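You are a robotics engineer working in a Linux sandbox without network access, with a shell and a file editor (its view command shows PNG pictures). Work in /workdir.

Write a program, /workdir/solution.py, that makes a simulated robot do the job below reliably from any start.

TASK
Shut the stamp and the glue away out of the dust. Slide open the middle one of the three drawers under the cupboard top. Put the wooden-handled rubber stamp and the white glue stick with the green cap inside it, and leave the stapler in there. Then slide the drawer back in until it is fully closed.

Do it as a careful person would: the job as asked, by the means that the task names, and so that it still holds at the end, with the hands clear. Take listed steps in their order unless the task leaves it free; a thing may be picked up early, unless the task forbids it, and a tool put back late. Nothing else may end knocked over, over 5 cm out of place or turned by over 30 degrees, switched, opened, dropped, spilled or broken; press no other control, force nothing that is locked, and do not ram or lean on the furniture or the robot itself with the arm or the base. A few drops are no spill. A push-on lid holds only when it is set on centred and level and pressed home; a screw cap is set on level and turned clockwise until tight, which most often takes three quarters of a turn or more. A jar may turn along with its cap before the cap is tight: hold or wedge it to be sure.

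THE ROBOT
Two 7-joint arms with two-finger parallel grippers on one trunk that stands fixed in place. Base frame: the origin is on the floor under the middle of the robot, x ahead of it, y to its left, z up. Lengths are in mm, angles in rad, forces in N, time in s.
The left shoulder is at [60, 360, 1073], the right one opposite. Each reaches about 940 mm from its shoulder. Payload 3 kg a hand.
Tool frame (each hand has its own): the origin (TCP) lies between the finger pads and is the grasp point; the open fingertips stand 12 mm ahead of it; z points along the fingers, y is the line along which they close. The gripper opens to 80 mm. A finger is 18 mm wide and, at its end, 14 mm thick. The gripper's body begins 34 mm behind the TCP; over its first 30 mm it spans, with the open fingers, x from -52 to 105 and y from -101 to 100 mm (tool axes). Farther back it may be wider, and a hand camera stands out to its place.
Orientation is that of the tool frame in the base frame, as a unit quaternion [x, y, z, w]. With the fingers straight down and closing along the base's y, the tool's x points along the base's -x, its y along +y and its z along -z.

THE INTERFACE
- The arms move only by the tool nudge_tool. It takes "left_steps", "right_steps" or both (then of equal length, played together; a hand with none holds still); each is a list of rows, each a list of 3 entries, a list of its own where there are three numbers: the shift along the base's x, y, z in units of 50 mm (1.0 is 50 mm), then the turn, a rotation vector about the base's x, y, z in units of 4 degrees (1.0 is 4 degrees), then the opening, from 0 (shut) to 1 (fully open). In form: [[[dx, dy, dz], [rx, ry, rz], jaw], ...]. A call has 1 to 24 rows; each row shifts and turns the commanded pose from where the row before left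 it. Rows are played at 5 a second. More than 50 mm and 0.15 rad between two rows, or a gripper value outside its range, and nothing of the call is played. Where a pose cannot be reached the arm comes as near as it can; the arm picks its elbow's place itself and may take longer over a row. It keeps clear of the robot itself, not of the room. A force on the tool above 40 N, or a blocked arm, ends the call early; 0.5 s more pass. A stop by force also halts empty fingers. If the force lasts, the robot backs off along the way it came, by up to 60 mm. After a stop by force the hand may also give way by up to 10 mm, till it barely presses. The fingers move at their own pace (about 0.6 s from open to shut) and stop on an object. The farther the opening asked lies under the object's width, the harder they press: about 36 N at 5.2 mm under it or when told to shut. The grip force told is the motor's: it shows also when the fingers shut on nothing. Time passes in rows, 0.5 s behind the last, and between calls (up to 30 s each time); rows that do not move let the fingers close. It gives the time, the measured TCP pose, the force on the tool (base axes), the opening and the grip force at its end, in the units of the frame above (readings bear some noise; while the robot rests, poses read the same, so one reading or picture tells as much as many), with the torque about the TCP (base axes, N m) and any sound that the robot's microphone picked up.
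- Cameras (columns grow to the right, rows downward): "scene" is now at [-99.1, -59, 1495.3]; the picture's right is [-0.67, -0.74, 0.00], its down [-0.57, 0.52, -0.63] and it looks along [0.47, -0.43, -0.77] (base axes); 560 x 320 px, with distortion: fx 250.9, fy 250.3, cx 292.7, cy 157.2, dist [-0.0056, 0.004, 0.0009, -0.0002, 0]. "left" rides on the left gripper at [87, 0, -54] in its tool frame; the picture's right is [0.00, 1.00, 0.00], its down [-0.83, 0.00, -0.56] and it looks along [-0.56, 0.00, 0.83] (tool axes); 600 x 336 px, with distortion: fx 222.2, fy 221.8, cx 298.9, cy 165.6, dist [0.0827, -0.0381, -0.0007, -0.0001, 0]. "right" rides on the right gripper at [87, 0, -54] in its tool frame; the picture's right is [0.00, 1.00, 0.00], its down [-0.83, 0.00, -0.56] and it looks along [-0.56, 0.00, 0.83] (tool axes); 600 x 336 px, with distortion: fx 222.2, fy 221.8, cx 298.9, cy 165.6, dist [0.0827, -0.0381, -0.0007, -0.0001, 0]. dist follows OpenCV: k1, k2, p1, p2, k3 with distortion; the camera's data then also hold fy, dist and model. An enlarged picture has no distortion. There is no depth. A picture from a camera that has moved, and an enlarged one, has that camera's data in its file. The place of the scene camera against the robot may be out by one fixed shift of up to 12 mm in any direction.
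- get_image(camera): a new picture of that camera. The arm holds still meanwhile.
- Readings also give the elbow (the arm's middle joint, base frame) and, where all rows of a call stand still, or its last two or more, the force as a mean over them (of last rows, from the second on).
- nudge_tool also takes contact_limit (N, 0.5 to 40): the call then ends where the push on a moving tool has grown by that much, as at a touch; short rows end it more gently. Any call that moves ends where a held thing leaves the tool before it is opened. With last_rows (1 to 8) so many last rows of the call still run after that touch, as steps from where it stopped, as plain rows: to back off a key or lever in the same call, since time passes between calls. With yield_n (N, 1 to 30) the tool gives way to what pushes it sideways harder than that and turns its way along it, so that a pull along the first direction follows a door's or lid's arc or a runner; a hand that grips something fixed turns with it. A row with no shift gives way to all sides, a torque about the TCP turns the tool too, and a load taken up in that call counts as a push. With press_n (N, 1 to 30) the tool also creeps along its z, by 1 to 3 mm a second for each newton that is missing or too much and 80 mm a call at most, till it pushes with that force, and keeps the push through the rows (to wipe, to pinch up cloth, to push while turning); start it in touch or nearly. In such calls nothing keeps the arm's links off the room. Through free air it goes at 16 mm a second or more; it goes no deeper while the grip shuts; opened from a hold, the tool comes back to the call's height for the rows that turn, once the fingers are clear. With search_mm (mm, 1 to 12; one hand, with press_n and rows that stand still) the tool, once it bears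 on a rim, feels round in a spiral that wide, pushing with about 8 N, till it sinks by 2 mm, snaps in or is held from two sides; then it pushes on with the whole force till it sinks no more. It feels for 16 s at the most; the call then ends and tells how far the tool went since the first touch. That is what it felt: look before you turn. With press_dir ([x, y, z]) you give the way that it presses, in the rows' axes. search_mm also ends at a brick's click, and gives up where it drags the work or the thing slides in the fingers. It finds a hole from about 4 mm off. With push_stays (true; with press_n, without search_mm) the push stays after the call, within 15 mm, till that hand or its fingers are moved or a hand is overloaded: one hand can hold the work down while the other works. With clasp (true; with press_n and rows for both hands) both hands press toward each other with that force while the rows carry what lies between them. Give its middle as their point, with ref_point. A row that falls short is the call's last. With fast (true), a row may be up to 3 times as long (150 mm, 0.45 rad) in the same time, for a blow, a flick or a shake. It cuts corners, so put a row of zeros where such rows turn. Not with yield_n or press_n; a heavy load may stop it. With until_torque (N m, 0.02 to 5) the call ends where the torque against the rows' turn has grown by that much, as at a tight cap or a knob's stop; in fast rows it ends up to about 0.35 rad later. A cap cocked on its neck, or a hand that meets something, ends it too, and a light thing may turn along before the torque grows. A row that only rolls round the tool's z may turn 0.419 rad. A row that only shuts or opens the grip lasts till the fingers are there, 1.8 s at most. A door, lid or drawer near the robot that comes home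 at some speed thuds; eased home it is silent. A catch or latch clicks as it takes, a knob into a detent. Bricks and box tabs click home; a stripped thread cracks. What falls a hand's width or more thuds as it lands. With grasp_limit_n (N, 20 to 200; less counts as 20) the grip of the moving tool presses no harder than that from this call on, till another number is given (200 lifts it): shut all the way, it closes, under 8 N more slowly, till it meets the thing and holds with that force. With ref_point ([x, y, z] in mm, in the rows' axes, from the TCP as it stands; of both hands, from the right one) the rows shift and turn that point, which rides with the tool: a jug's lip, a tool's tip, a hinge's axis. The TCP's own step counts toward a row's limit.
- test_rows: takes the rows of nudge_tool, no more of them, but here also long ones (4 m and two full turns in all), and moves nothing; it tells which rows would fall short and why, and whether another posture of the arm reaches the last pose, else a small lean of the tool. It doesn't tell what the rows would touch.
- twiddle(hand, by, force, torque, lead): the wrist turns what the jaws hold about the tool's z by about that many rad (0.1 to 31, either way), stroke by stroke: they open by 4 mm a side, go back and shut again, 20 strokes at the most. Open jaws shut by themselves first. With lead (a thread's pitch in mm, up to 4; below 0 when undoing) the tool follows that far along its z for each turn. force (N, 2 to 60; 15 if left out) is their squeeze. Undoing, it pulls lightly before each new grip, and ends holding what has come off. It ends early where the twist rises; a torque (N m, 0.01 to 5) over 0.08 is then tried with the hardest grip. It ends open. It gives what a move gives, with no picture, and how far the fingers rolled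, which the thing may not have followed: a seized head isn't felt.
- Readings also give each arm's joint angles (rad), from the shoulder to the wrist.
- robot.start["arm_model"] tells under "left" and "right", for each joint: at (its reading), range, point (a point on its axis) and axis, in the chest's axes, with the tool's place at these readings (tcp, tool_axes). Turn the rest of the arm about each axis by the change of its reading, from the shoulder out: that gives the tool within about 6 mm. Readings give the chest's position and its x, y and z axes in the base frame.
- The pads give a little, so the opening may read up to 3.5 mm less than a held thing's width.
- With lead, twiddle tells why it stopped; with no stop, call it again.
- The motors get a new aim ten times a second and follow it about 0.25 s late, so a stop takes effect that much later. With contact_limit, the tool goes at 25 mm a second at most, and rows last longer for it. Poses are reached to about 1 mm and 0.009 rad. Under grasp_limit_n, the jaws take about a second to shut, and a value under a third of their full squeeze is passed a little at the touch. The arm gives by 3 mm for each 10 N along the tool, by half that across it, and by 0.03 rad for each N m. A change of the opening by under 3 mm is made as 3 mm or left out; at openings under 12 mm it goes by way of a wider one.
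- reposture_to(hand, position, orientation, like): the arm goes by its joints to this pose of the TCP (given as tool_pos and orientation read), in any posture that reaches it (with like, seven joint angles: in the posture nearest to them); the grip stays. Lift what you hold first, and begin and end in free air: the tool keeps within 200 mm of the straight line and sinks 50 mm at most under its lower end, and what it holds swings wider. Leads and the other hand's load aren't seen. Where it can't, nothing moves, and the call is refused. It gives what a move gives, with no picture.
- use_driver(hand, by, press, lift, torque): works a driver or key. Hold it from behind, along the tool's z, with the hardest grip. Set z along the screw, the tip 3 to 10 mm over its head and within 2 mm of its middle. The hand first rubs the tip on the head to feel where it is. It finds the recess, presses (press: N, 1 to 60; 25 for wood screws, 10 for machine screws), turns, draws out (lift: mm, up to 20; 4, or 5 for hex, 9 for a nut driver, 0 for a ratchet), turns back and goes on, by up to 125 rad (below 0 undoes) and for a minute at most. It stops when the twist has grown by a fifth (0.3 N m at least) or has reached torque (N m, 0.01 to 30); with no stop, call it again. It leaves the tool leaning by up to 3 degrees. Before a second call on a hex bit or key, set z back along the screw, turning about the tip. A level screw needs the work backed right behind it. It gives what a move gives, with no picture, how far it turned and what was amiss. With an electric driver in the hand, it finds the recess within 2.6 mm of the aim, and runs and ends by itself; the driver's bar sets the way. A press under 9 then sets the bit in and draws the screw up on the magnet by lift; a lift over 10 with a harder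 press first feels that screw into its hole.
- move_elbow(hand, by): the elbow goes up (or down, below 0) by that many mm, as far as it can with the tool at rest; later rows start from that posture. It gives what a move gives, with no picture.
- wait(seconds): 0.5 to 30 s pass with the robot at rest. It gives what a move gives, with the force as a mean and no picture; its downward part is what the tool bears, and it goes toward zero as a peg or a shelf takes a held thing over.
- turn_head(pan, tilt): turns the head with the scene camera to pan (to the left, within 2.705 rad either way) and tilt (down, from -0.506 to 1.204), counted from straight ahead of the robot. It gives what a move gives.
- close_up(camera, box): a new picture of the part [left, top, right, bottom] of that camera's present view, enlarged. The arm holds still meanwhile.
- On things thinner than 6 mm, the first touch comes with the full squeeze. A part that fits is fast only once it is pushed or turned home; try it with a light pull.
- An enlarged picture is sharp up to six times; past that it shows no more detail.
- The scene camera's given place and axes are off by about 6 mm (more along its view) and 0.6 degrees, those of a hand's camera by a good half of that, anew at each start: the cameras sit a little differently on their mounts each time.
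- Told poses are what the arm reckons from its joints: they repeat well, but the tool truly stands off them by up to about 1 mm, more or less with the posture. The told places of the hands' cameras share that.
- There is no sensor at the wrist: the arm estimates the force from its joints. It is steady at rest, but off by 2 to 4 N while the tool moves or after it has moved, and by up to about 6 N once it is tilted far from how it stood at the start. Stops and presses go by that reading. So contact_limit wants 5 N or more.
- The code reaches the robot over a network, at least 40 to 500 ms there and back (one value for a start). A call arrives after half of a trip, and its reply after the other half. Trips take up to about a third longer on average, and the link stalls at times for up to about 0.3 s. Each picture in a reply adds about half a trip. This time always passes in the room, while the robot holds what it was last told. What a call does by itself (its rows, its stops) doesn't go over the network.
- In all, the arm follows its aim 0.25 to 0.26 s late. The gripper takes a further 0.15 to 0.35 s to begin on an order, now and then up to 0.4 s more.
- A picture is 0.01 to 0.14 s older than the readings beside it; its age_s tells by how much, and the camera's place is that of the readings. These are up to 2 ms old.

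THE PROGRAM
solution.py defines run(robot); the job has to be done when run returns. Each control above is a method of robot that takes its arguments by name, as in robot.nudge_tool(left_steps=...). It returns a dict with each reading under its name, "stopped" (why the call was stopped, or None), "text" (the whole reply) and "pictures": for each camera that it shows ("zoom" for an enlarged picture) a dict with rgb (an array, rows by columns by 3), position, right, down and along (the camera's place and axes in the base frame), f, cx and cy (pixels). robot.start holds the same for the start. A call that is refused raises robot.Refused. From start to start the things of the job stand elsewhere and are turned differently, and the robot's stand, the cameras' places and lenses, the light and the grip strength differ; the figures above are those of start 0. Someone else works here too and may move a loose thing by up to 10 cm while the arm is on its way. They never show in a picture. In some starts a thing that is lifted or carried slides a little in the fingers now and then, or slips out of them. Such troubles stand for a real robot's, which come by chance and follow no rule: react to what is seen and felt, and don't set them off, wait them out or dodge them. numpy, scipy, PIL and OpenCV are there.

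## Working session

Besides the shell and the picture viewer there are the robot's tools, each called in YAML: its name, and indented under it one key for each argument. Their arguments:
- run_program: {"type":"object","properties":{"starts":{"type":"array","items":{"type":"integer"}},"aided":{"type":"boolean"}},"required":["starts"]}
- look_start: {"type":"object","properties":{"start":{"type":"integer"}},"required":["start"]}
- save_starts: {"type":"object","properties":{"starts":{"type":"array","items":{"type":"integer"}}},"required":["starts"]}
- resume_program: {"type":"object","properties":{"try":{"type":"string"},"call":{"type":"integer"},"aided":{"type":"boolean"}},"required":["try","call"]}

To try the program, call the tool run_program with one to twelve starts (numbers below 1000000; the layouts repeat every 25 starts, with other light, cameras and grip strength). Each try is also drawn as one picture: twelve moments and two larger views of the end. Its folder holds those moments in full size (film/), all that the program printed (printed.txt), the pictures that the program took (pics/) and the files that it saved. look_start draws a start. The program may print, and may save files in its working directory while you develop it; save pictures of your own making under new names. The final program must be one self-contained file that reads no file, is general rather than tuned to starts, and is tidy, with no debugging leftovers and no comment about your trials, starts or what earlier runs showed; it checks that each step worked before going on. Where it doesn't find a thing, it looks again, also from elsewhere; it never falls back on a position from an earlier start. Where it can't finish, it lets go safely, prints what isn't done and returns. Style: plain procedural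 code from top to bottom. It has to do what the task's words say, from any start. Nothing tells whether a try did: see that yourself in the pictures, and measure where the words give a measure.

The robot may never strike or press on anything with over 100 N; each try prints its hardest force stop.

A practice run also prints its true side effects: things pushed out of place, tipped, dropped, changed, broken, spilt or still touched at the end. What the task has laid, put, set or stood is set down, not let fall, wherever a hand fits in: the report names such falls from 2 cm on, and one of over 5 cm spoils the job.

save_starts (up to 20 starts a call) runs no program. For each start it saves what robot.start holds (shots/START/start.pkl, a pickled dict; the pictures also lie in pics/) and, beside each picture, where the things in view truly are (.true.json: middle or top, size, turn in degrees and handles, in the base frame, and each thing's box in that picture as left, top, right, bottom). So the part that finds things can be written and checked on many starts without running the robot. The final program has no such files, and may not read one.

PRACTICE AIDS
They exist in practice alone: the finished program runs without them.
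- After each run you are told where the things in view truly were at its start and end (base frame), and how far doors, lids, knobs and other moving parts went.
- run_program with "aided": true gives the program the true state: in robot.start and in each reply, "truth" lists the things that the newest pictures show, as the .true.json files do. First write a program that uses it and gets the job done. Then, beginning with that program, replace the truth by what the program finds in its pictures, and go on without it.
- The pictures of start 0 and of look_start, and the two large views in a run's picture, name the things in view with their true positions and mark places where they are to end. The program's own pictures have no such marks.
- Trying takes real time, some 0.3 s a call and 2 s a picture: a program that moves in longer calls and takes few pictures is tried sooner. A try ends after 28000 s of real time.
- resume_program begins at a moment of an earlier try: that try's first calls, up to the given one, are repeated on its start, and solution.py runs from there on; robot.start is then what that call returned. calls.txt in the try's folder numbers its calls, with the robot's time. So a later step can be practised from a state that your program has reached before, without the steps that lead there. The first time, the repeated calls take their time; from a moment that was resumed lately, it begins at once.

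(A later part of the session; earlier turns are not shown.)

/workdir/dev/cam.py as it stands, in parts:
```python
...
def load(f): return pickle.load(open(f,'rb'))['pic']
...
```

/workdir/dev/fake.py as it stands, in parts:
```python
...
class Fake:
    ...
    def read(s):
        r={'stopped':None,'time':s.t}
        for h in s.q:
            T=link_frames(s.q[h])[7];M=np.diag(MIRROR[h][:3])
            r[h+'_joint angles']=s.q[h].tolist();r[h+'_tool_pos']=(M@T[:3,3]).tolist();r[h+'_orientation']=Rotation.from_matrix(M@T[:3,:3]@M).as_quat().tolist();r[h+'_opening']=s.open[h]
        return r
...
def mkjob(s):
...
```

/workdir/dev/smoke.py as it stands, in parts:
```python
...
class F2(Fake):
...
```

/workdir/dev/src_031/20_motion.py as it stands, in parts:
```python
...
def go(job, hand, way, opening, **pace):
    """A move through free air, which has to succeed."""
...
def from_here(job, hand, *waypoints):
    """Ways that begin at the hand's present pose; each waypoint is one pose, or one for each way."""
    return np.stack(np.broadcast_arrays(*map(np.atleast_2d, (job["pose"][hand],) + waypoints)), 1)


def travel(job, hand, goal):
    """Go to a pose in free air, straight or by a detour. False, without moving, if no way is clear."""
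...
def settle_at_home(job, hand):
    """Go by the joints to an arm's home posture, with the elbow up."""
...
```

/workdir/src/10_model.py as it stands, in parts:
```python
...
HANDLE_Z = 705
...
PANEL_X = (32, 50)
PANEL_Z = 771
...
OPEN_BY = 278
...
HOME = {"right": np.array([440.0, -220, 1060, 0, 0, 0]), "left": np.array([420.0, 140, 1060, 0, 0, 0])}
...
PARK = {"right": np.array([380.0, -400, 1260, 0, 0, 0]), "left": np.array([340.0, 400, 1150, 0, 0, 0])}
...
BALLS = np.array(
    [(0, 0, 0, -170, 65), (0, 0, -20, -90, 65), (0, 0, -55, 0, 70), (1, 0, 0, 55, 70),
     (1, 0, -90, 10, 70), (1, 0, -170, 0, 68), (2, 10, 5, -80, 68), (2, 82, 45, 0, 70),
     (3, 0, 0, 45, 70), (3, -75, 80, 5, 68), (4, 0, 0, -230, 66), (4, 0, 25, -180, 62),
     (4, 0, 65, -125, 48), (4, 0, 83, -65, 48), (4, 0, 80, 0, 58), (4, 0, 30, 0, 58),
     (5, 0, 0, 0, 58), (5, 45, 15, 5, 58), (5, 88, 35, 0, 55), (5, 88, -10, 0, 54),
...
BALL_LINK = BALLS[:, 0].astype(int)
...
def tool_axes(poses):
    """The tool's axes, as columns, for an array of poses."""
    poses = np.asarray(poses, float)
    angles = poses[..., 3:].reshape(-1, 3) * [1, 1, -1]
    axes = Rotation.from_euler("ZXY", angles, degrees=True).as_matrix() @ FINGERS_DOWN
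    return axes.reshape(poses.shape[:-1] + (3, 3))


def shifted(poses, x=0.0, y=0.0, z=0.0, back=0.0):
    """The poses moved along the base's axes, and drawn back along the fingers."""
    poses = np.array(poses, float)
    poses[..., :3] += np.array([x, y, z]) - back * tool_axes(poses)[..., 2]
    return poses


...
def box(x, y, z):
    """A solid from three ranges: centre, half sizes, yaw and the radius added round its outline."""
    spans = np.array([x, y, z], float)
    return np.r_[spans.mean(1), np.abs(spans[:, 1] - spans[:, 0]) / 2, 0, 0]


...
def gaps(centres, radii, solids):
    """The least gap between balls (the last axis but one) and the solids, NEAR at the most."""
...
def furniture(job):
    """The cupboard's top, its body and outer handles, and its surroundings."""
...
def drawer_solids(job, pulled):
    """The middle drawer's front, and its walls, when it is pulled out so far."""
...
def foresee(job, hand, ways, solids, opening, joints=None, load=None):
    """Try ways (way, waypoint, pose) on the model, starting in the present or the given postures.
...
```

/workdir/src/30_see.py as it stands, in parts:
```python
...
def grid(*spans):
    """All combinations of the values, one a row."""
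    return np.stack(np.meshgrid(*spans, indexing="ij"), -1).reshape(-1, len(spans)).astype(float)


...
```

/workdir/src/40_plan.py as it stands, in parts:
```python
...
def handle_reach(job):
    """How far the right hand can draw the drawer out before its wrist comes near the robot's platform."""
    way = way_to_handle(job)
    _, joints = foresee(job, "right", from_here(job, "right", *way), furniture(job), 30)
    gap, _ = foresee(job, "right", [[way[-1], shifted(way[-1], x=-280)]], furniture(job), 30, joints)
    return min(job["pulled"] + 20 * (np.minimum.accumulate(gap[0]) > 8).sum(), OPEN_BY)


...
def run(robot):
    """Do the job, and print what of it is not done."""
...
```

look_start:
  start: 24

```text
time: 0.0
left_tool_pos: [483.2, 41.9, 1025.2]
left_orientation: [0.0, 1.0, 0.0, 0.0]
left_ft_force: [0.0, 0.0, 0.0]
left_moment: [0.0, 0.0, 0.0]
left_opening: 80.0
left_grip_force: 0.0
left_joint angles: [0.494, -0.003, 0.15, 2.197, 0.002, 0.948, 0.644]
left_elbow: [125.0, 311.1, 1388.9]
right_tool_pos: [439.1, -471.9, 1071.9]
right_orientation: [0.001, 1.0, 0.0, 0.0]
right_ft_force: [0.0, 0.0, 0.0]
right_moment: [0.0, 0.0, 0.0]
right_opening: 80.0
right_grip_force: 0.0
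right_joint angles: [-0.283, -0.468, -0.003, 2.543, -0.002, 1.066, -0.284]
right_elbow: [-5.9, -341.0, 1392.0]
chest position: [0.1, 0.0, 1073.0]
chest axes: [[1.0, -0.0002, 0.0], [0.0002, 1.0, 0.0], [0.0, 0.0, 1.0]]
head pan, tilt: [0.002, 0.96]
pictures: runs/032_start24/pics/000_scene.png, runs/032_start24/pics/000_right.png, runs/032_start24/pics/000_left.png
```

View /workdir/runs/032_start24/pics/000_scene.png

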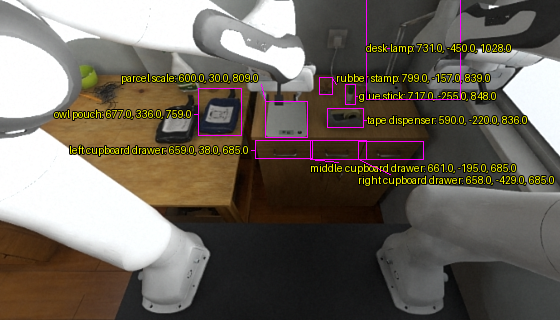

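save_starts:
  starts: [20,21,22,23,24,49,74]

```text
shots/20: start.pkl, pics/000_scene.true.json, pics/000_right.true.json, pics/000_left.true.json
shots/21: start.pkl, pics/000_scene.true.json, pics/000_right.true.json, pics/000_left.true.json
shots/22: start.pkl, pics/000_scene.true.json, pics/000_right.true.json, pics/000_left.true.json
shots/23: start.pkl, pics/000_scene.true.json, pics/000_right.true.json, pics/000_left.true.json
shots/24: start.pkl, pics/000_scene.true.json, pics/000_right.true.json, pics/000_left.true.json
shots/49: start.pkl, pics/000_scene.true.json, pics/000_right.true.json, pics/000_left.true.json
shots/74: start.pkl, pics/000_scene.true.json, pics/000_right.true.json, pics/000_left.true.json
```

```bash
cd /workdir && ls runs | tail -12; ls runs/031*24* 
```

```text
028_start92
028_start93
029_start90
030_start102
030_start112
030_start117
031_start20
031_start21
031_start22
031_start23
031_start24
032_start24
calls.txt
film
film.png
pics
printed.txt
solution.py
```

View /workdir/runs/031_start24/film.png

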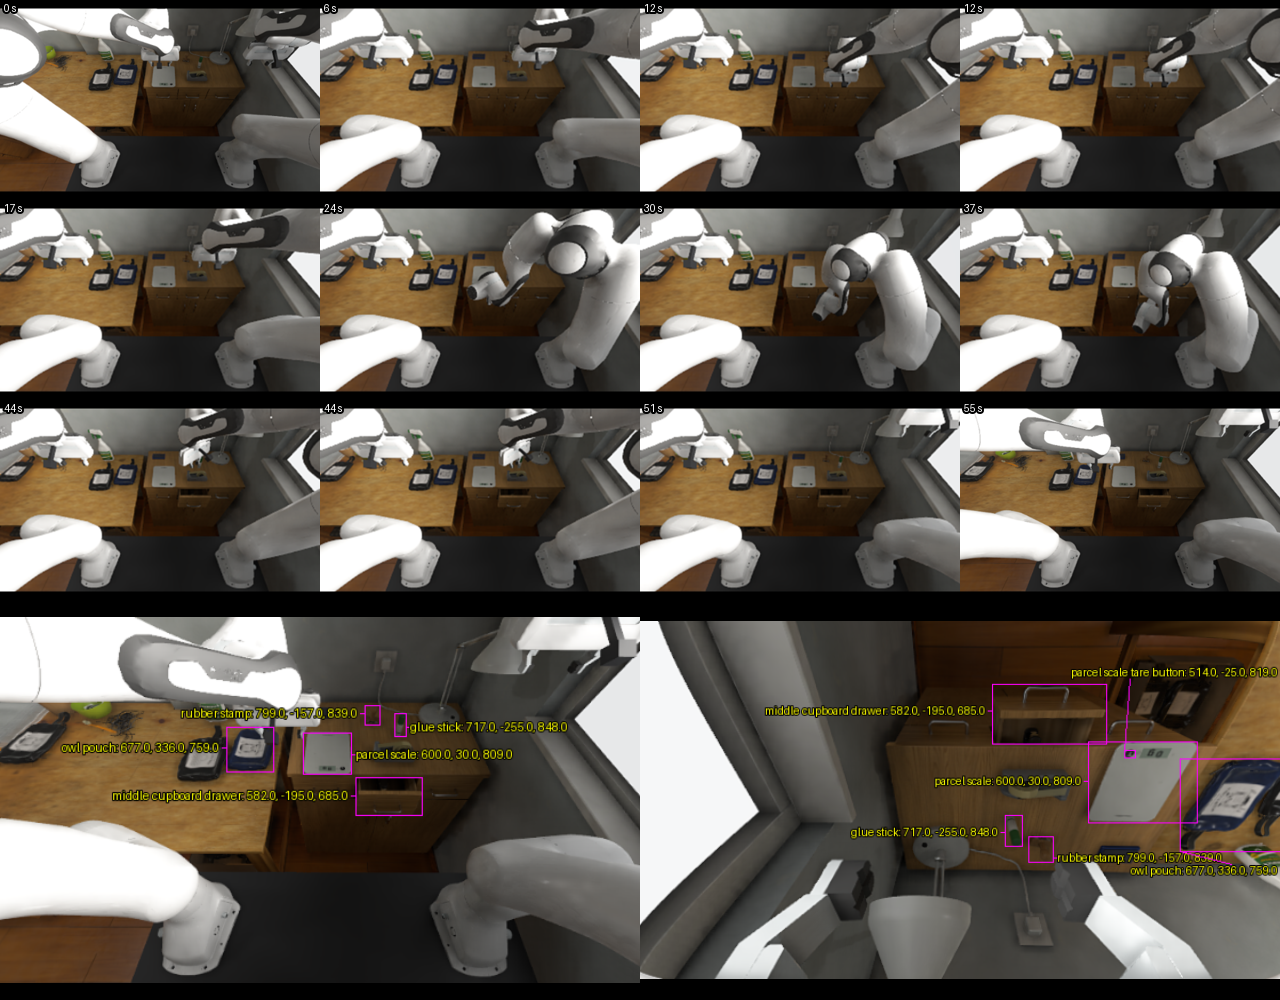

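```bash
cd /workdir && cat runs/031_start24/printed.txt; OMP_NUM_THREADS=1 python3 dev/smoke.py say=1 24; python3 - <<'E'
import json,glob
for n in range(25):
    T={}
    for f in glob.glob(f'/workdir/shots/{n}/pics/*.true.json'):
        d=json.load(open(f))
        for t in (d if isinstance(d,list) else d.get('things',d)):
            T[t['name']]=t
    h=T['middle cupboard drawer']['handles'][0]
    print(n,[round(v) for v in h[:2]],[[round(T[k]['centre'][0]-h[0]),round(T[k]['centre'][1]-h[1])] for k in ('rubber stamp','glue stick') if k in T])
E
```

```text
Stopped: the left hand cannot reach the drawer's front
Not done: the stamp was not seen in the drawer.
Not done: the glue was not seen in the drawer.
Not done: the drawer was not seen fully closed.
Stopped: the left hand cannot reach the drawer's front
Not done: the stamp was not seen in the drawer.
Not done: the glue was not seen in the drawer.
Not done: the drawer was not seen fully closed.
24 sim 29 cpu 1
0 [529, -295] [[352, 45], [242, -60]]
1 [529, -295] [[198, -91], [319, -6]]
2 [579, -245] [[351, 137], [302, 8]]
3 [629, -295] [[282, -48], [207, -25]]
4 [529, -195] [[174, 149], [246, 172]]
5 [529, -195] [[220, -75], [325, -100]]
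6 [529, -145] [[202, -47], [101, 181]]
7 [579, -145] [[244, 17], [315, 37]]
8 [529, -145] [[208, 52], [309, 1]]
9 [529, -195] [[56, 168], [296, 111]]
10 [579, -245] [[282, -26], [346, 30]]
11 [529, -195] [[277, 28], [248, -87]]
12 [529, -295] [[407, 44], [190, 33]]
13 [529, -245] [[224, 73], [149, 102]]
14 [529, -295] [[283, -16], [335, -122]]
15 [679, -245] [[223, -11], [89, 92]]
16 [629, -195] [[205, 122], [76, 107]]
17 [579, -245] [[339, 170], [193, -125]]
18 [579, -195] [[286, 86], [192, -33]]
19 [529, -145] [[268, -16], [216, 44]]
20 [529, -195] [[364, 123], [288, -102]]
21 [529, -245] [[370, 164], [177, -72]]
22 [529, -245] [[186, -111], [100, 108]]
23 [629, -195] [[173, 130], [143, -140]]
24 [479, -195] [[320, 38], [238, -60]]
```

```bash
cd /workdir && cat dev/fake.py; cat > dev/n1.py <<'E'
import sys
sys.argv=['x']
exec(open('/workdir/dev/smoke.py').read())
_sf=slide_by_front
def slide_by_front(job,pulled):
    try: _sf(job,pulled)
    except GiveUp:
        x = job["handle"][0] - job["pulled"] + np.mean(PANEL_X)
        print(job['pulled'],x)
        grips = np.array([(x, job["handle"][1] + y, PANEL_Z + z, yaw, 0, -tilt * np.sign(yaw))
                      for z in (-5, 0) for y in (0, 50) for tilt in (0, 12) for yaw in (-90, 90)])
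        ends = shifted(grips, x=job["pulled"] - pulled)
        ways = from_here(job, "left", shifted(grips, z=170), grips, ends, shifted(ends, z=170), HOME["left"])
        np.set_printoptions(linewidth=250,suppress=True)
        for sol in (furniture(job)+job['clutter'],furniture(job),[]):
            gap,_=foresee(job,'left',ways,sol,50)
            print(gap.min(1).round(),gap.argmin(1),gap.shape)
        raise
run(F2(24))
E
OMP_NUM_THREADS=1 python3 dev/n1.py
```

```text
import time,json,glob,pickle
for f in ('10_model','20_motion','40_plan'): exec(open(f'/workdir/src/{f}.py').read())
np.set_printoptions(precision=1,suppress=True,linewidth=220)
def LOG(*a): pass
class Fake:
    def __init__(s,d):
        s.q={h:np.array(d[h+'_joint angles']) for h in ('left','right')};s.open={'left':80,'right':80};s.t=0
    def read(s):
        r={'stopped':None,'time':s.t}
        for h in s.q:
            T=link_frames(s.q[h])[7];M=np.diag(MIRROR[h][:3])
            r[h+'_joint angles']=s.q[h].tolist();r[h+'_tool_pos']=(M@T[:3,3]).tolist();r[h+'_orientation']=Rotation.from_matrix(M@T[:3,:3]@M).as_quat().tolist();r[h+'_opening']=s.open[h]
        return r
    def nudge_tool(s,left_steps=None,right_steps=None,**k):
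        h='left' if left_steps else 'right';rows=left_steps or right_steps
        r=s.read();p=np.array(r[h+'_tool_pos']);R=Rotation.from_quat(r[h+'_orientation'])
        for d,w,j in rows:
            assert np.linalg.norm(d)<=1 and np.linalg.norm(w)*4<8.59
            p=p+np.array(d)*50;R=Rotation.from_rotvec(np.array(w)*4,degrees=True)*R
            a=Rotation.from_matrix(R.as_matrix()@FINGERS_DOWN).as_euler('ZXY',degrees=True)*[1,1,-1]
            s.q[h]=follow(h,s.q[h][None],[np.r_[p,a][None]])[0][0,0]
            s.open[h]=j*80 if j else (10 if h=='right' else 18);s.t+=.2
        return s.read()
    def reposture_to(s,hand,position,orientation,like):
        s.drift=max(getattr(s,'drift',0),np.abs(s.q[hand]-like).max())
        s.q[hand]=follow(hand,np.array([like]),[np.r_[position,0,0,0][None]]*3)[0][0,-1];return s.read()
def truth_of(s):
    T={}
    for f in glob.glob(f'/workdir/shots/{s}/pics/*.true.json'):
        for t in json.load(open(f))['things']:
            if 'centre' in t: T[t['name']]=t
    return T
def mkjob(s):
    d=pickle.load(open(f'/workdir/shots/{s}/start.pkl','rb'));T=truth_of(s);rb=Fake(d)
    h=np.array(T['middle cupboard drawer']['handles'][0][:2])
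    job={'robot':rb,'state':rb.read(),'pose':{},'handle':h,'pulled':0,'stapler':box((h[0]+110,h[0]+260),(h[1]-19,h[1]+19),(649,708)),
      'clutter':[box((h[0]+82,h[0]+140),(h[1]-100,h[1]+50),(800,872))],
      'place':{n:np.r_[T[m]['centre'][:2],800,T[m]['yaw']] for n,m in (('stamp','rubber stamp'),('glue','glue stick'))}}
    for hd in ('left','right'): job['pose'][hd]=measured_pose(job,hd,np.zeros(6))
    return job
80.0 440.0
[-30. -60. -30. -60. -30. -60. -30. -60. -30. -60. -30. -60. -30. -60. -30. -60.] [26 11 26 12 26 11 26 13 26 11 26 12 26 11 26 13] (16, 66)
[ -1. -60.  -2. -60.  -1. -60.  -2. -60.   4. -60.   3. -60.   4. -60.   3. -60.] [26 11 26 12 26 11 26 13 26 11 26 12 26 11 26 13] (16, 66)
[ 31. -60.  47. -60.  59. -60.  58. -60.  31. -60.  47. -60.  60. -60.  60. -60.] [36 11 36 12 36 11 36 13 36 11 36 12  0 11  0 13] (16, 66)
Stopped: the left hand cannot reach the drawer's front
Not done: the stamp was not seen in the drawer.
Not done: the glue was not seen in the drawer.
Not done: the drawer was not seen fully closed.
```

```bash
cd /workdir && cat > dev/n2.py <<'E'
import sys
exec(open('/workdir/dev/fake.py').read())
for hx in (429,479,529,679,729):
  for hy in (-345,-295,-195,-95):
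    job=mkjob(24);job['handle']=np.array([hx,hy],float);job['place']={}
    go(job,'left',[PARK['left']],80);settle_at_home(job,'right')
    out=[]
    for roll,tilt in [(-65,-30),(-65,-38),(-65,-45),(-70,-45),(-65,-52),(-70,-52),(-75,-52),(-75,-58)]:
        grip=np.r_[job['handle'],HANDLE_Z,90,roll,tilt]
        before=shifted(grip,back=30);aside=shifted(before,x=-5,y=120,z=70)
        above=np.r_[max(grip[0]-40,520),grip[1]+140,1000,90,0,-30]
        g0,j=foresee(job,'right',from_here(job,'right',above,aside,before,grip),furniture(job),30)
        g=np.array([foresee(job,'right',[[grip,shifted(grip,x=-d)]],furniture(job),30,j)[0].min() for d in range(10,290,10)])
        n=(np.minimum.accumulate(g)>min(8,g0[0,-1]-.5)).sum()
        out.append(f"{g0.min():4.0f}/{10*n:3d}/{g[min(n,27)]:3.0f}")
    print(hx,hy,' '.join(out))
E
OMP_NUM_THREADS=1 python3 dev/n2.py
```

```text
429 -345   11/ 40/  3    8/ 50/  1    4/ 60/  0   12/ 40/  5    0/ 80/ -5    8/ 60/  3   15/ 50/  7    6/ 70/  7
429 -295   11/ 40/  5    8/ 50/  1    4/ 60/  0   12/ 40/  5    0/ 80/ -5    8/ 60/  3   15/ 50/  7    6/ 70/  7
429 -195   11/ 40/  5    8/ 50/  1    4/ 60/  0   12/ 40/  5    0/ 80/ -5    8/ 60/  3   15/ 50/  7    6/ 70/  7
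429 -95   11/ 40/  5    8/ 50/  1    4/ 60/  0   12/ 40/  5    0/ 80/ -5    8/ 60/  3   14/ 50/  7    6/ 70/  7
479 -345   11/ 90/  3    8/100/  1    4/110/  0   12/ 90/  5    0/130/ -5    8/110/  3   15/100/  7    6/120/  7
479 -295   11/ 90/  5    8/100/  1    4/110/  0   12/ 90/  5    0/130/ -5    8/110/  3   15/100/  7    6/120/  7
479 -195   11/ 90/  5    8/100/  1    4/110/  0   12/ 90/  5    0/130/ -5    8/110/  3   15/100/  7    6/120/  7
479 -95   11/ 90/  5    8/100/  1    4/110/  0   12/ 90/  5    0/130/ -5    8/110/  3   15/100/  7    6/120/  7
529 -345   11/140/  3    8/150/  1    4/160/  0   12/140/  5    0/180/ -5    8/160/  3   15/150/  7    6/170/  7
529 -295   11/140/  5    8/150/  1    4/160/  0   12/140/  5    0/180/ -5    8/160/  3   15/150/  7    6/170/  7
529 -195   11/140/  5    8/150/  1    4/160/  0   12/140/  5    0/180/ -5    8/160/  3   15/150/  7    6/170/  7
529 -95   11/140/  5    8/150/  1    4/160/  0   12/140/  5    0/180/ -5    8/160/  3   15/150/  7    6/170/  7
679 -345   11/280/ 16    8/280/ 23    4/280/ 24   12/280/ 24    0/280/ 20    8/280/ 28   15/280/ 35    6/280/ 30
679 -295   11/280/ 16    8/280/ 23    4/280/ 24   12/280/ 24    0/280/ 20    8/280/ 28   15/280/ 35    6/280/ 30
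679 -195   11/280/ 16    8/280/ 23    4/280/ 24   12/280/ 24    0/280/ 20    8/280/ 28   15/280/ 35    6/280/ 30
679 -95   11/280/ 16    8/280/ 23    4/280/ 24   12/280/ 24    0/280/ 20    8/280/ 28   15/280/ 22  -60/280/ 18
729 -345   11/280/ 31    8/280/ 28    4/280/ 24   12/280/ 32    0/280/ 20    8/280/ 28   15/280/ 35    6/280/ 30
729 -295   11/280/ 31    8/280/ 28    4/280/ 24   12/280/ 32    0/280/ 20    8/280/ 28   15/280/ 35    6/280/ 30
729 -195   11/280/ 31    8/280/ 28    4/280/ 24   12/280/ 32    0/280/ 20    8/280/ 28   15/280/ 35    6/280/ 30
729 -95  -60/280/-60  -60/280/-60  -60/280/ 24  -60/280/ 32  -60/280/ 20  -60/280/ 28  -60/280/ 25  -60/280/-60
```

```bash
cd /workdir && cat > dev/n3.py <<'E'
import sys
exec(open('/workdir/dev/fake.py').read())
exec(open('/workdir/src/30_see.py').read())
for hx in (429,479,529,579,629):
  for hy in (-345,-295,-245,-195,-145,-95):
    job=mkjob(24);h=job['handle']=np.array([hx,hy],float);job['place']={};c=h+[140,200]
    job['clutter']=[box((h[0]+72,h[0]+150),(h[1]-103,h[1]+53),(800,874)),box((c[0]-114,c[0]+114),(c[1]-89,c[1]+89),(800,822))]
    go(job,'left',[PARK['left']],80);settle_at_home(job,'right')
    job['pulled']=handle_reach(job)
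    a=travel(job,'right',PARK['right']),travel(job,'left',HOME['left']);settle_at_home(job,'left')
    x = job["handle"][0] - job["pulled"] + np.mean(PANEL_X)
    grips=grid([x],hy+np.array([0,50,-50]),PANEL_Z+np.array([-5,0]),[-90],[0,-5,5],[0,12])
    g2=grid([x],hy+np.array([0,50]),[PANEL_Z-5],[90],[0],[0,-12])
    out=[]
    for G in (grips,g2):
        ends = shifted(G, x=job["pulled"] - OPEN_BY)
        ways = from_here(job, "left", shifted(G, z=170), G, ends, shifted(ends, z=170), HOME["left"])
        gap,_=foresee(job,'left',ways,furniture(job)+job['clutter'],50)
        out.append(' '.join(f'{v:3.0f}' for v in gap.min(1)))
    print(hx,hy,job['pulled'],int(all(a)),'|'.join(out))
print(grips[:,1:]-[hy,PANEL_Z,0,0,0])
E
OMP_NUM_THREADS=1 python3 dev/n3.py
```

```text
429 -345 40 1 -60 -38 -60 -38 -58 -37 -60 -39 -60 -38 -58 -37 -31 -28 -29 -28 -31 -28 -31 -28 -30 -28 -31 -28 -60 -60 -60 -60 -60 -60 -60 -60 -60 -60 -60 -60|-60 -60 -60 -60
429 -295 40 1 -31 -28 -29 -28 -31 -28 -31 -28 -30 -28 -31 -28 -28 -13 -28 -12 -28 -16 -28 -13 -28 -12 -28 -16 -60 -38 -60 -38 -58 -37 -60 -39 -60 -38 -58 -37|-60 -60 -60 -60
429 -245 40 1 -28 -28 -28 -28 -28 -24 -28 -28 -28 -28 -28 -24 -28 -12 -28 -12 -24 -11 -28 -12 -28 -12 -24 -11 -31 -28 -29 -28 -31 -28 -31 -28 -30 -28 -31 -28|-60 -60 -60 -60
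429 -195 40 1 -28 -28 -28 -28 -24 -24 -28 -28 -28 -28 -24 -24 -28 -12 -28 -12 -24 -11 -28 -12 -28 -12 -24 -11 -28 -28 -28 -28 -28 -24 -28 -28 -28 -28 -28 -24|-60 -60 -60 -60
429 -145 40 1 -28 -28 -28 -28 -24 -24 -28 -28 -28 -28 -24 -24 -28 -12 -28 -12 -24 -11 -28 -12 -28 -12 -24 -11 -28 -28 -28 -28 -24 -24 -28 -28 -28 -28 -24 -24|-60 -60 -60 -60
429 -95 40 1 -28 -28 -28 -28 -24 -24 -28 -28 -28 -28 -24 -24 -28 -12 -28 -12 -24 -11 -28 -12 -28 -12 -24 -11 -28 -28 -28 -28 -24 -24 -28 -28 -28 -28 -24 -24|-60 -60 -60 -60
479 -345 80 1 -60 -14 -60 -10 -42 -16 -60 -14 -60 -10 -43 -16  -9  -2  -9 -10 -12  -4  -9   3  -4  -5 -13  -4 -60 -60 -60 -60 -60 -60 -60 -60 -60 -60 -60 -60|-60 -60 -60 -60
479 -295 80 1  -9  -2  -9 -10 -12  -4  -9   3  -4  -5 -12  -4  -1  -2  -9 -10  -4   2   3   3  -4  -5  -4   2 -60 -14 -60 -10 -42 -16 -60 -14 -60 -10 -43 -16|-60 -60 -60 -60
479 -245 80 1  -1  -2  -9 -10  -4   2   3   3  -4  -5  -4   2  -1  -2  -9 -10   5   4   4   3  -4  -5  10   9  -9  -2  -9 -10 -12  -4  -8   3  -4  -5 -12  -4|-60 -60 -60 -60
479 -195 80 1  -1  -2  -9 -10   5   4   4   3  -4  -5  10   9  -1  -2  -9 -10   5   4   4   3  -4  -5  10   9  -1  -2  -9 -10  -4   2   3   3  -4  -5  -4   2|-60 -60 -60 -60
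479 -145 80 1  -1  -2  -9 -10   5   4   4   3  -4  -5  10   9  -1  -2  -9 -10   5   4   4   3  -4  -5  10   9  -1  -2  -9 -10   5   4   4   3  -4  -5  10   9|-60 -60 -60 -60
479 -95 80 1  -1  -2  -9 -10   5   4   4   3  -4  -5  10   9  -1  -2  -9 -10   5   4   4   3  -4  -5  10   9  -1  -2  -9 -10   5   4   4   3  -4  -5  10   9|-60 -60 -60 -60
529 -345 140 1 -60  19 -60  18  -4  14 -60  19 -60  19  -4  14  24  24  18  18  17  31  24  26  19  19  17  33 -60 -60 -60 -60 -60 -60 -60 -60 -60 -60 -60 -60|-60 -60 -60 -60
529 -295 140 1  24  24  18  18  17  31  24  26  19  19  17  33  24  24  18  18  31  31  26  26  19  19  34  33 -60  19 -60  18  -4  14 -60  19 -60  19  -4  14|-60 -60 -60 -60
529 -245 140 1  24  24  18  18  31  31  26  26  19  19  34  33  24  24  18  18  31  31  26  26  19  19  34  33  24  24  18  18  17  31  24  26  19  19  17  33|-60 -60 -60 -60
529 -195 140 1  24  24  18  18  31  31  26  26  19  19  34  33  24  24  18  18  31  31  26  26  19  19  34  33  24  24  18  18  31  31  26  26  19  19  34  33|-60 -60 -60 -60
529 -145 140 1  24  24  18  18  31  31  26  26  19  19  34  33  24  24  18  18  31  31  26  26  19  19  34  33  24  24  18  18  31  31  26  26  19  19  34  33|-60 -60 -60 -60
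529 -95 140 1  24  24  18  18  31  31  26  26  19  19  34  33  24  24  18  18  31  31  26  26  19  19  34  33  24  24  18  18  31  31  26  26  19  19  34  33|-60 -60 -60 -60
579 -345 180 1 -60  58 -60  57  37  50 -60  57 -60  58  37  50  60  60  57  57  52  60  60  60  58  58  52  60 -60 -60 -60 -60 -60 -60 -60 -60 -60 -60 -60 -60|-60 -60 -60 -60
579 -295 180 1  60  60  57  57  52  60  60  60  58  58  52  60  60  60  57  57  60  60  60  60  58  58  60  60 -60  58 -60  57  37  50 -60  57 -60  58  37  50|-60 -60 -60 -60
579 -245 180 1  60  60  57  57  60  60  60  60  58  58  60  60  60  60  57  57  60  60  60  60  58  58  60  60  60  60  57  57  52  60  60  60  58  58  52  60|-60 -60 -60 -60
579 -195 180 1  60  60  57  57  60  60  60  60  58  58  60  60  60  60  57  57  60  60  60  60  58  58  60  60  60  60  57  57  60  60  60  60  58  58  60  60|-60 -60 -60 -60
579 -145 180 1  60  60  57  57  60  60  60  60  58  58  60  60  60  60  57  57  60  60  60  60  58  58  60  60  60  60  57  57  60  60  60  60  58  58  60  60|-60 -60 -60 -60
579 -95 180 1  60  60  57  57  60  60  60  60  58  58  60  60  60  60  57  57  60  60  60  60  58  58  60  60  60  60  57  57  60  60  60  60  58  58  60  60|-60 -60 -60 -60
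629 -345 240 1 -60  60 -60  60  56  60 -60  60 -60  60  52  60  60  60  60  60  60  60  60  60  60  60  60  60 -60 -60 -60 -60 -60 -60 -60 -60 -60 -60 -60 -60|-60 -60 -60 -60
629 -295 240 1  60  60  60  60  60  60  60  60  60  60  60  60  60  60  60  60  60  60  60  60  60  60  60  60 -60  60 -60  60  56  60 -60  60 -60  60  52  60|-60 -60 -60 -60
629 -245 240 1  60  60  60  60  60  60  60  60  60  60  60  60  60  60  60  60  60  60  60  60  60  60  60  60  60  60  60  60  60  60  60  60  60  60  60  60|-60 -60 -60 -60
629 -195 240 1  60  60  60  60  60  60  60  60  60  60  60  60  60  60  60  60  60  60  60  60  60  60  60  60  60  60  60  60  60  60  60  60  60  60  60  60|-60 -60 -60 -60
629 -145 240 1  60  60  60  60  60  60  60  60  60  60  60  60  60  60  60  60  60  60  60  60  60  60  60  60  60  60  60  60  60  60  60  60  60  60  60  60|-60 -60 -60 -60
629 -95 240 1  60  60  60  60  60  60  60  60  60  60  60  60  60  60  60  60  60  60  60  60  60  60  60  60  60  60  60  60  60  60  60  60  60  60  60  60|-60 -60 -60 -60
[[  0.  -5. -90.   0.   0.]
 [  0.  -5. -90.   0.  12.]
 [  0.  -5. -90.  -5.   0.]
 [  0.  -5. -90.  -5.  12.]
 [  0.  -5. -90.   5.   0.]
 [  0.  -5. -90.   5.  12.]
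 [  0.   0. -90.   0.   0.]
 [  0.   0. -90.   0.  12.]
 [  0.   0. -90.  -5.   0.]
 [  0.   0. -90.  -5.  12.]
 [  0.   0. -90.   5.   0.]
 [  0.   0. -90.   5.  12.]
 [ 50.  -5. -90.   0.   0.]
 [ 50.  -5. -90.   0.  12.]
 [ 50.  -5. -90.  -5.   0.]
 [ 50.  -5. -90.  -5.  12.]
 [ 50.  -5. -90.   5.   0.]
 [ 50.  -5. -90.   5.  12.]
 [ 50.   0. -90.   0.   0.]
 [ 50.   0. -90.   0.  12.]
 [ 50.   0. -90.  -5.   0.]
 [ 50.   0. -90.  -5.  12.]
 [ 50.   0. -90.   5.   0.]
 [ 50.   0. -90.   5.  12.]
 [-50.  -5. -90.   0.   0.]
 [-50.  -5. -90.   0.  12.]
 [-50.  -5. -90.  -5.   0.]
 [-50.  -5. -90.  -5.  12.]
 [-50.  -5. -90.   5.   0.]
 [-50.  -5. -90.   5.  12.]
 [-50.   0. -90.   0.   0.]
 [-50.   0. -90.   0.  12.]
 [-50.   0. -90.  -5.   0.]
 [-50.   0. -90.  -5.  12.]
 [-50.   0. -90.   5.   0.]
 [-50.   0. -90.   5.  12.]]
```

```bash
cd /workdir && cat > dev/n4.py <<'E'
import sys
exec(open('/workdir/dev/fake.py').read())
for hx in (429,479,529,579,629,679):
  for hy in (-345,-295,-245,-195,-145,-95):
    job=mkjob(24);job['handle']=np.array([hx,hy],float);job['place']={}
    go(job,'left',[PARK['left']],80);settle_at_home(job,'right')
    out=[]
    for top,tilt in [(0,-30),(8,-30),(12,-30),(15,-30),(20,-30),(15,-40)]:
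        hp=lambda p: np.r_[job['handle']-[p,0],HANDLE_Z,90,-65+top*np.clip((p-10)/50,0,1),tilt]
        grip=hp(0)
        before=shifted(grip,back=30);aside=shifted(before,x=-5,y=120,z=70)
        above=np.r_[max(grip[0]-40,520),grip[1]+140,1000,90,0,-30]
        g0,j=foresee(job,'right',from_here(job,'right',above,aside,before,grip),furniture(job),30)
        g=[]
        for p in range(10,290,10):
            gg,j=foresee(job,'right',[[hp(p-10),hp(p)]],furniture(job),30,j);g.append(gg.min())
        g=np.array(g);n=(np.minimum.accumulate(g)>min(8,g0[0,-1]-.5)).sum()
        job['pulled']=p=10*n
        grip=hp(p);before=shifted(grip,back=30);aside=shifted(before,x=-5,y=120,z=70)
        above=np.r_[max(grip[0]-40,520),grip[1]+140,1000,90,0,-30]
        g1,j=foresee(job,'right',from_here(job,'right',above,aside,before,grip),furniture(job),30)
        pg=gaps((grip[:3]+BALLS[BALL_LINK==7,1:4]@tool_axes(grip).T)[None],BALLS[BALL_LINK==7,4],drawer_solids(job,p))[0]
        out.append(f"{10*n:3d}/{g[min(n,27)]:3.0f}/{g1.min():3.0f}/{pg:2.0f}")
    print(hx,hy,'  '.join(out))
E
OMP_NUM_THREADS=1 python3 dev/n4.py
```

```text
429 -345  40/  3/ -1/28   50/  7/  1/20   60/  5/  3/13   70/  2/  2/ 9   80/  5/  5/ 3  110/  4/  4/ 4
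429 -295  40/  5/  9/28   90/  3/ -1/18  100/  6/  5/13  110/  7/ -3/ 9  120/ -1/-10/ 3  100/  4/  6/ 4
429 -245  40/  5/  9/28   90/  2/  5/18  100/  4/  6/13  110/  4/ -3/ 9  120/ -1/-10/ 3  120/  6/ -4/ 4
429 -195  40/  5/  9/28  100/  5/  6/18  120/ -1/-14/13  120/ -1/-13/ 9  120/ -1/-10/ 3  120/  6/ -4/ 4
429 -145  40/  5/  9/28  100/  5/  6/18  120/ -1/-14/13  120/ -1/-13/ 9  120/ -1/-10/ 3  120/  6/ -4/ 4
429 -95  40/  5/  9/28  100/  5/  6/18  120/ -1/-14/13  120/ -1/-13/ 9  120/ -1/-10/ 3  120/  6/ -4/ 4
479 -345  90/  3/ -1/28  100/  7/  4/18  110/  5/  3/13  120/  2/  2/ 9  130/  5/  5/ 3  160/  5/  4/ 4
479 -295  90/  5/  9/28  140/  3/ -1/18  150/  6/  5/13  160/  7/ -3/ 9  170/ -1/-10/ 3  150/  4/  6/ 4
479 -245  90/  5/  9/28  140/  2/  5/18  150/  4/  6/13  160/  4/ -3/ 9  170/ -1/-10/ 3  170/  6/ -4/ 4
479 -195  90/  5/  9/28  150/  5/  6/18  170/ -1/-14/13  170/ -1/-13/ 9  170/ -1/-10/ 3  170/  6/ -4/ 4
479 -145  90/  5/  9/28  150/  5/  6/18  170/ -1/-14/13  170/ -1/-13/ 9  170/ -1/-10/ 3  170/  6/ -4/ 4
479 -95  90/  5/  9/28  150/  5/  6/18  170/ -1/-14/13  170/ -1/-13/ 9  170/ -1/-10/ 3  170/  6/ -4/ 4
529 -345 140/  3/ -1/28  150/  7/  4/18  160/  5/  3/13  170/  2/  2/ 9  180/  5/  5/ 3  210/  5/  4/ 4
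529 -295 140/  5/  9/28  190/  4/ -1/18  200/  7/  5/13  210/  8/ -3/ 9  220/ -1/-10/ 3  200/  4/  6/ 4
529 -245 140/  5/  9/28  190/  3/  5/18  200/  4/  6/13  210/  4/ -3/ 9  220/ -1/-10/ 3  220/  6/ -4/ 4
529 -195 140/  5/  9/28  200/  5/  6/18  220/ -1/-14/13  220/ -1/-13/ 9  220/ -1/-10/ 3  220/  6/ -4/ 4
529 -145 140/  5/  9/28  200/  5/  6/18  220/ -1/-14/13  220/ -1/-13/ 9  220/ -1/-10/ 3  220/  6/ -4/ 4
529 -95 140/  5/  9/28  200/  5/  6/18  220/ -1/-14/13  220/ -1/-13/ 9  220/ -1/-10/ 3  220/  6/ -4/ 4
579 -345 190/  3/ -1/28  200/  7/  4/18  210/  5/  3/13  220/  2/  2/ 9  230/  5/  5/ 3  260/  5/  4/ 4
579 -295 190/  5/  9/28  240/  4/ -1/18  250/  7/  5/13  270/ -1/-13/ 9  270/ -1/-10/ 3  250/  5/  6/ 4
579 -245 190/  5/  9/28  240/  3/  5/18  250/  4/  6/13  260/  4/ -3/ 9  270/ -1/-10/ 3  270/  6/ -4/ 4
579 -195 190/  5/  9/28  250/  5/  6/18  270/ -1/-14/13  270/ -1/-13/ 9  270/ -1/-10/ 3  270/  6/ -4/ 4
579 -145 190/  5/  9/28  250/  5/  6/18  270/ -1/-14/13  270/ -1/-13/ 9  270/ -1/-10/ 3  270/  6/ -4/ 4
579 -95 190/  5/  9/28  250/  5/  6/18  270/ -1/-14/13  270/ -1/-13/ 9  270/ -1/-10/ 3  270/  6/ -4/ 4
629 -345 240/  3/ -1/28  250/  7/  4/18  260/  5/  3/13  270/  2/  2/ 9  280/ 14/  5/ 3  280/ 35/ 21/ 4
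629 -295 240/  5/  9/28  280/ 18/  5/18  280/ 30/ 16/13  280/ 34/ 24/ 9  280/ 42/ 29/ 3  280/ 27/ 17/ 4
629 -245 240/  5/  9/28  280/ 18/  9/18  280/ 26/ 17/13  280/ 32/ 23/ 9  280/ 42/ 29/ 3  280/ 34/ 34/ 4
629 -195 240/  5/  9/28  280/ 18/ 18/18  280/ 30/ 26/13  280/ 39/ 27/ 9  280/ 49/ 29/ 3  280/ 40/ 36/ 4
629 -145 240/  5/  9/28  280/ 18/ 18/18  280/ 30/ 26/13  280/ 39/ 27/ 9  280/ 49/ 29/ 3  280/ 40/ 36/ 4
629 -95 240/  5/  9/28  280/ 18/ 18/18  280/ 30/ 26/13  280/ 39/ 27/ 9  280/ 49/ 29/ 3  280/ 40/ 22/ 4
679 -345 280/ 16/  7/28  280/ 36/ 21/18  280/ 44/ 29/13  280/ 51/ 36/ 9  280/ 60/ 49/ 3  280/ 60/ 54/ 4
679 -295 280/ 16/ 13/28  280/ 44/ 40/18  280/ 59/ 50/13  280/ 60/ 58/ 9  280/ 60/ 60/ 3  280/ 60/ 51/ 4
679 -245 280/ 16/ 13/28  280/ 44/ 41/18  280/ 59/ 49/13  280/ 60/ 55/ 9  280/ 60/ 60/ 3  280/ 60/ 60/ 4
679 -195 280/ 16/ 13/28  280/ 44/ 44/18  280/ 59/ 59/13  280/ 60/ 60/ 9  280/ 60/ 60/ 3  280/ 60/ 60/ 4
679 -145 280/ 16/ 13/28  280/ 44/ 44/18  280/ 59/ 59/13  280/ 60/ 60/ 9  280/ 60/ 60/ 3  280/ 60/ 60/ 4
679 -95 280/ 16/ 13/28  280/ 44/ 44/18  280/ 59/ 50/13  280/ 60/ 50/ 9  280/ 60/ 50/ 3  280/ 60/ 50/ 4
```

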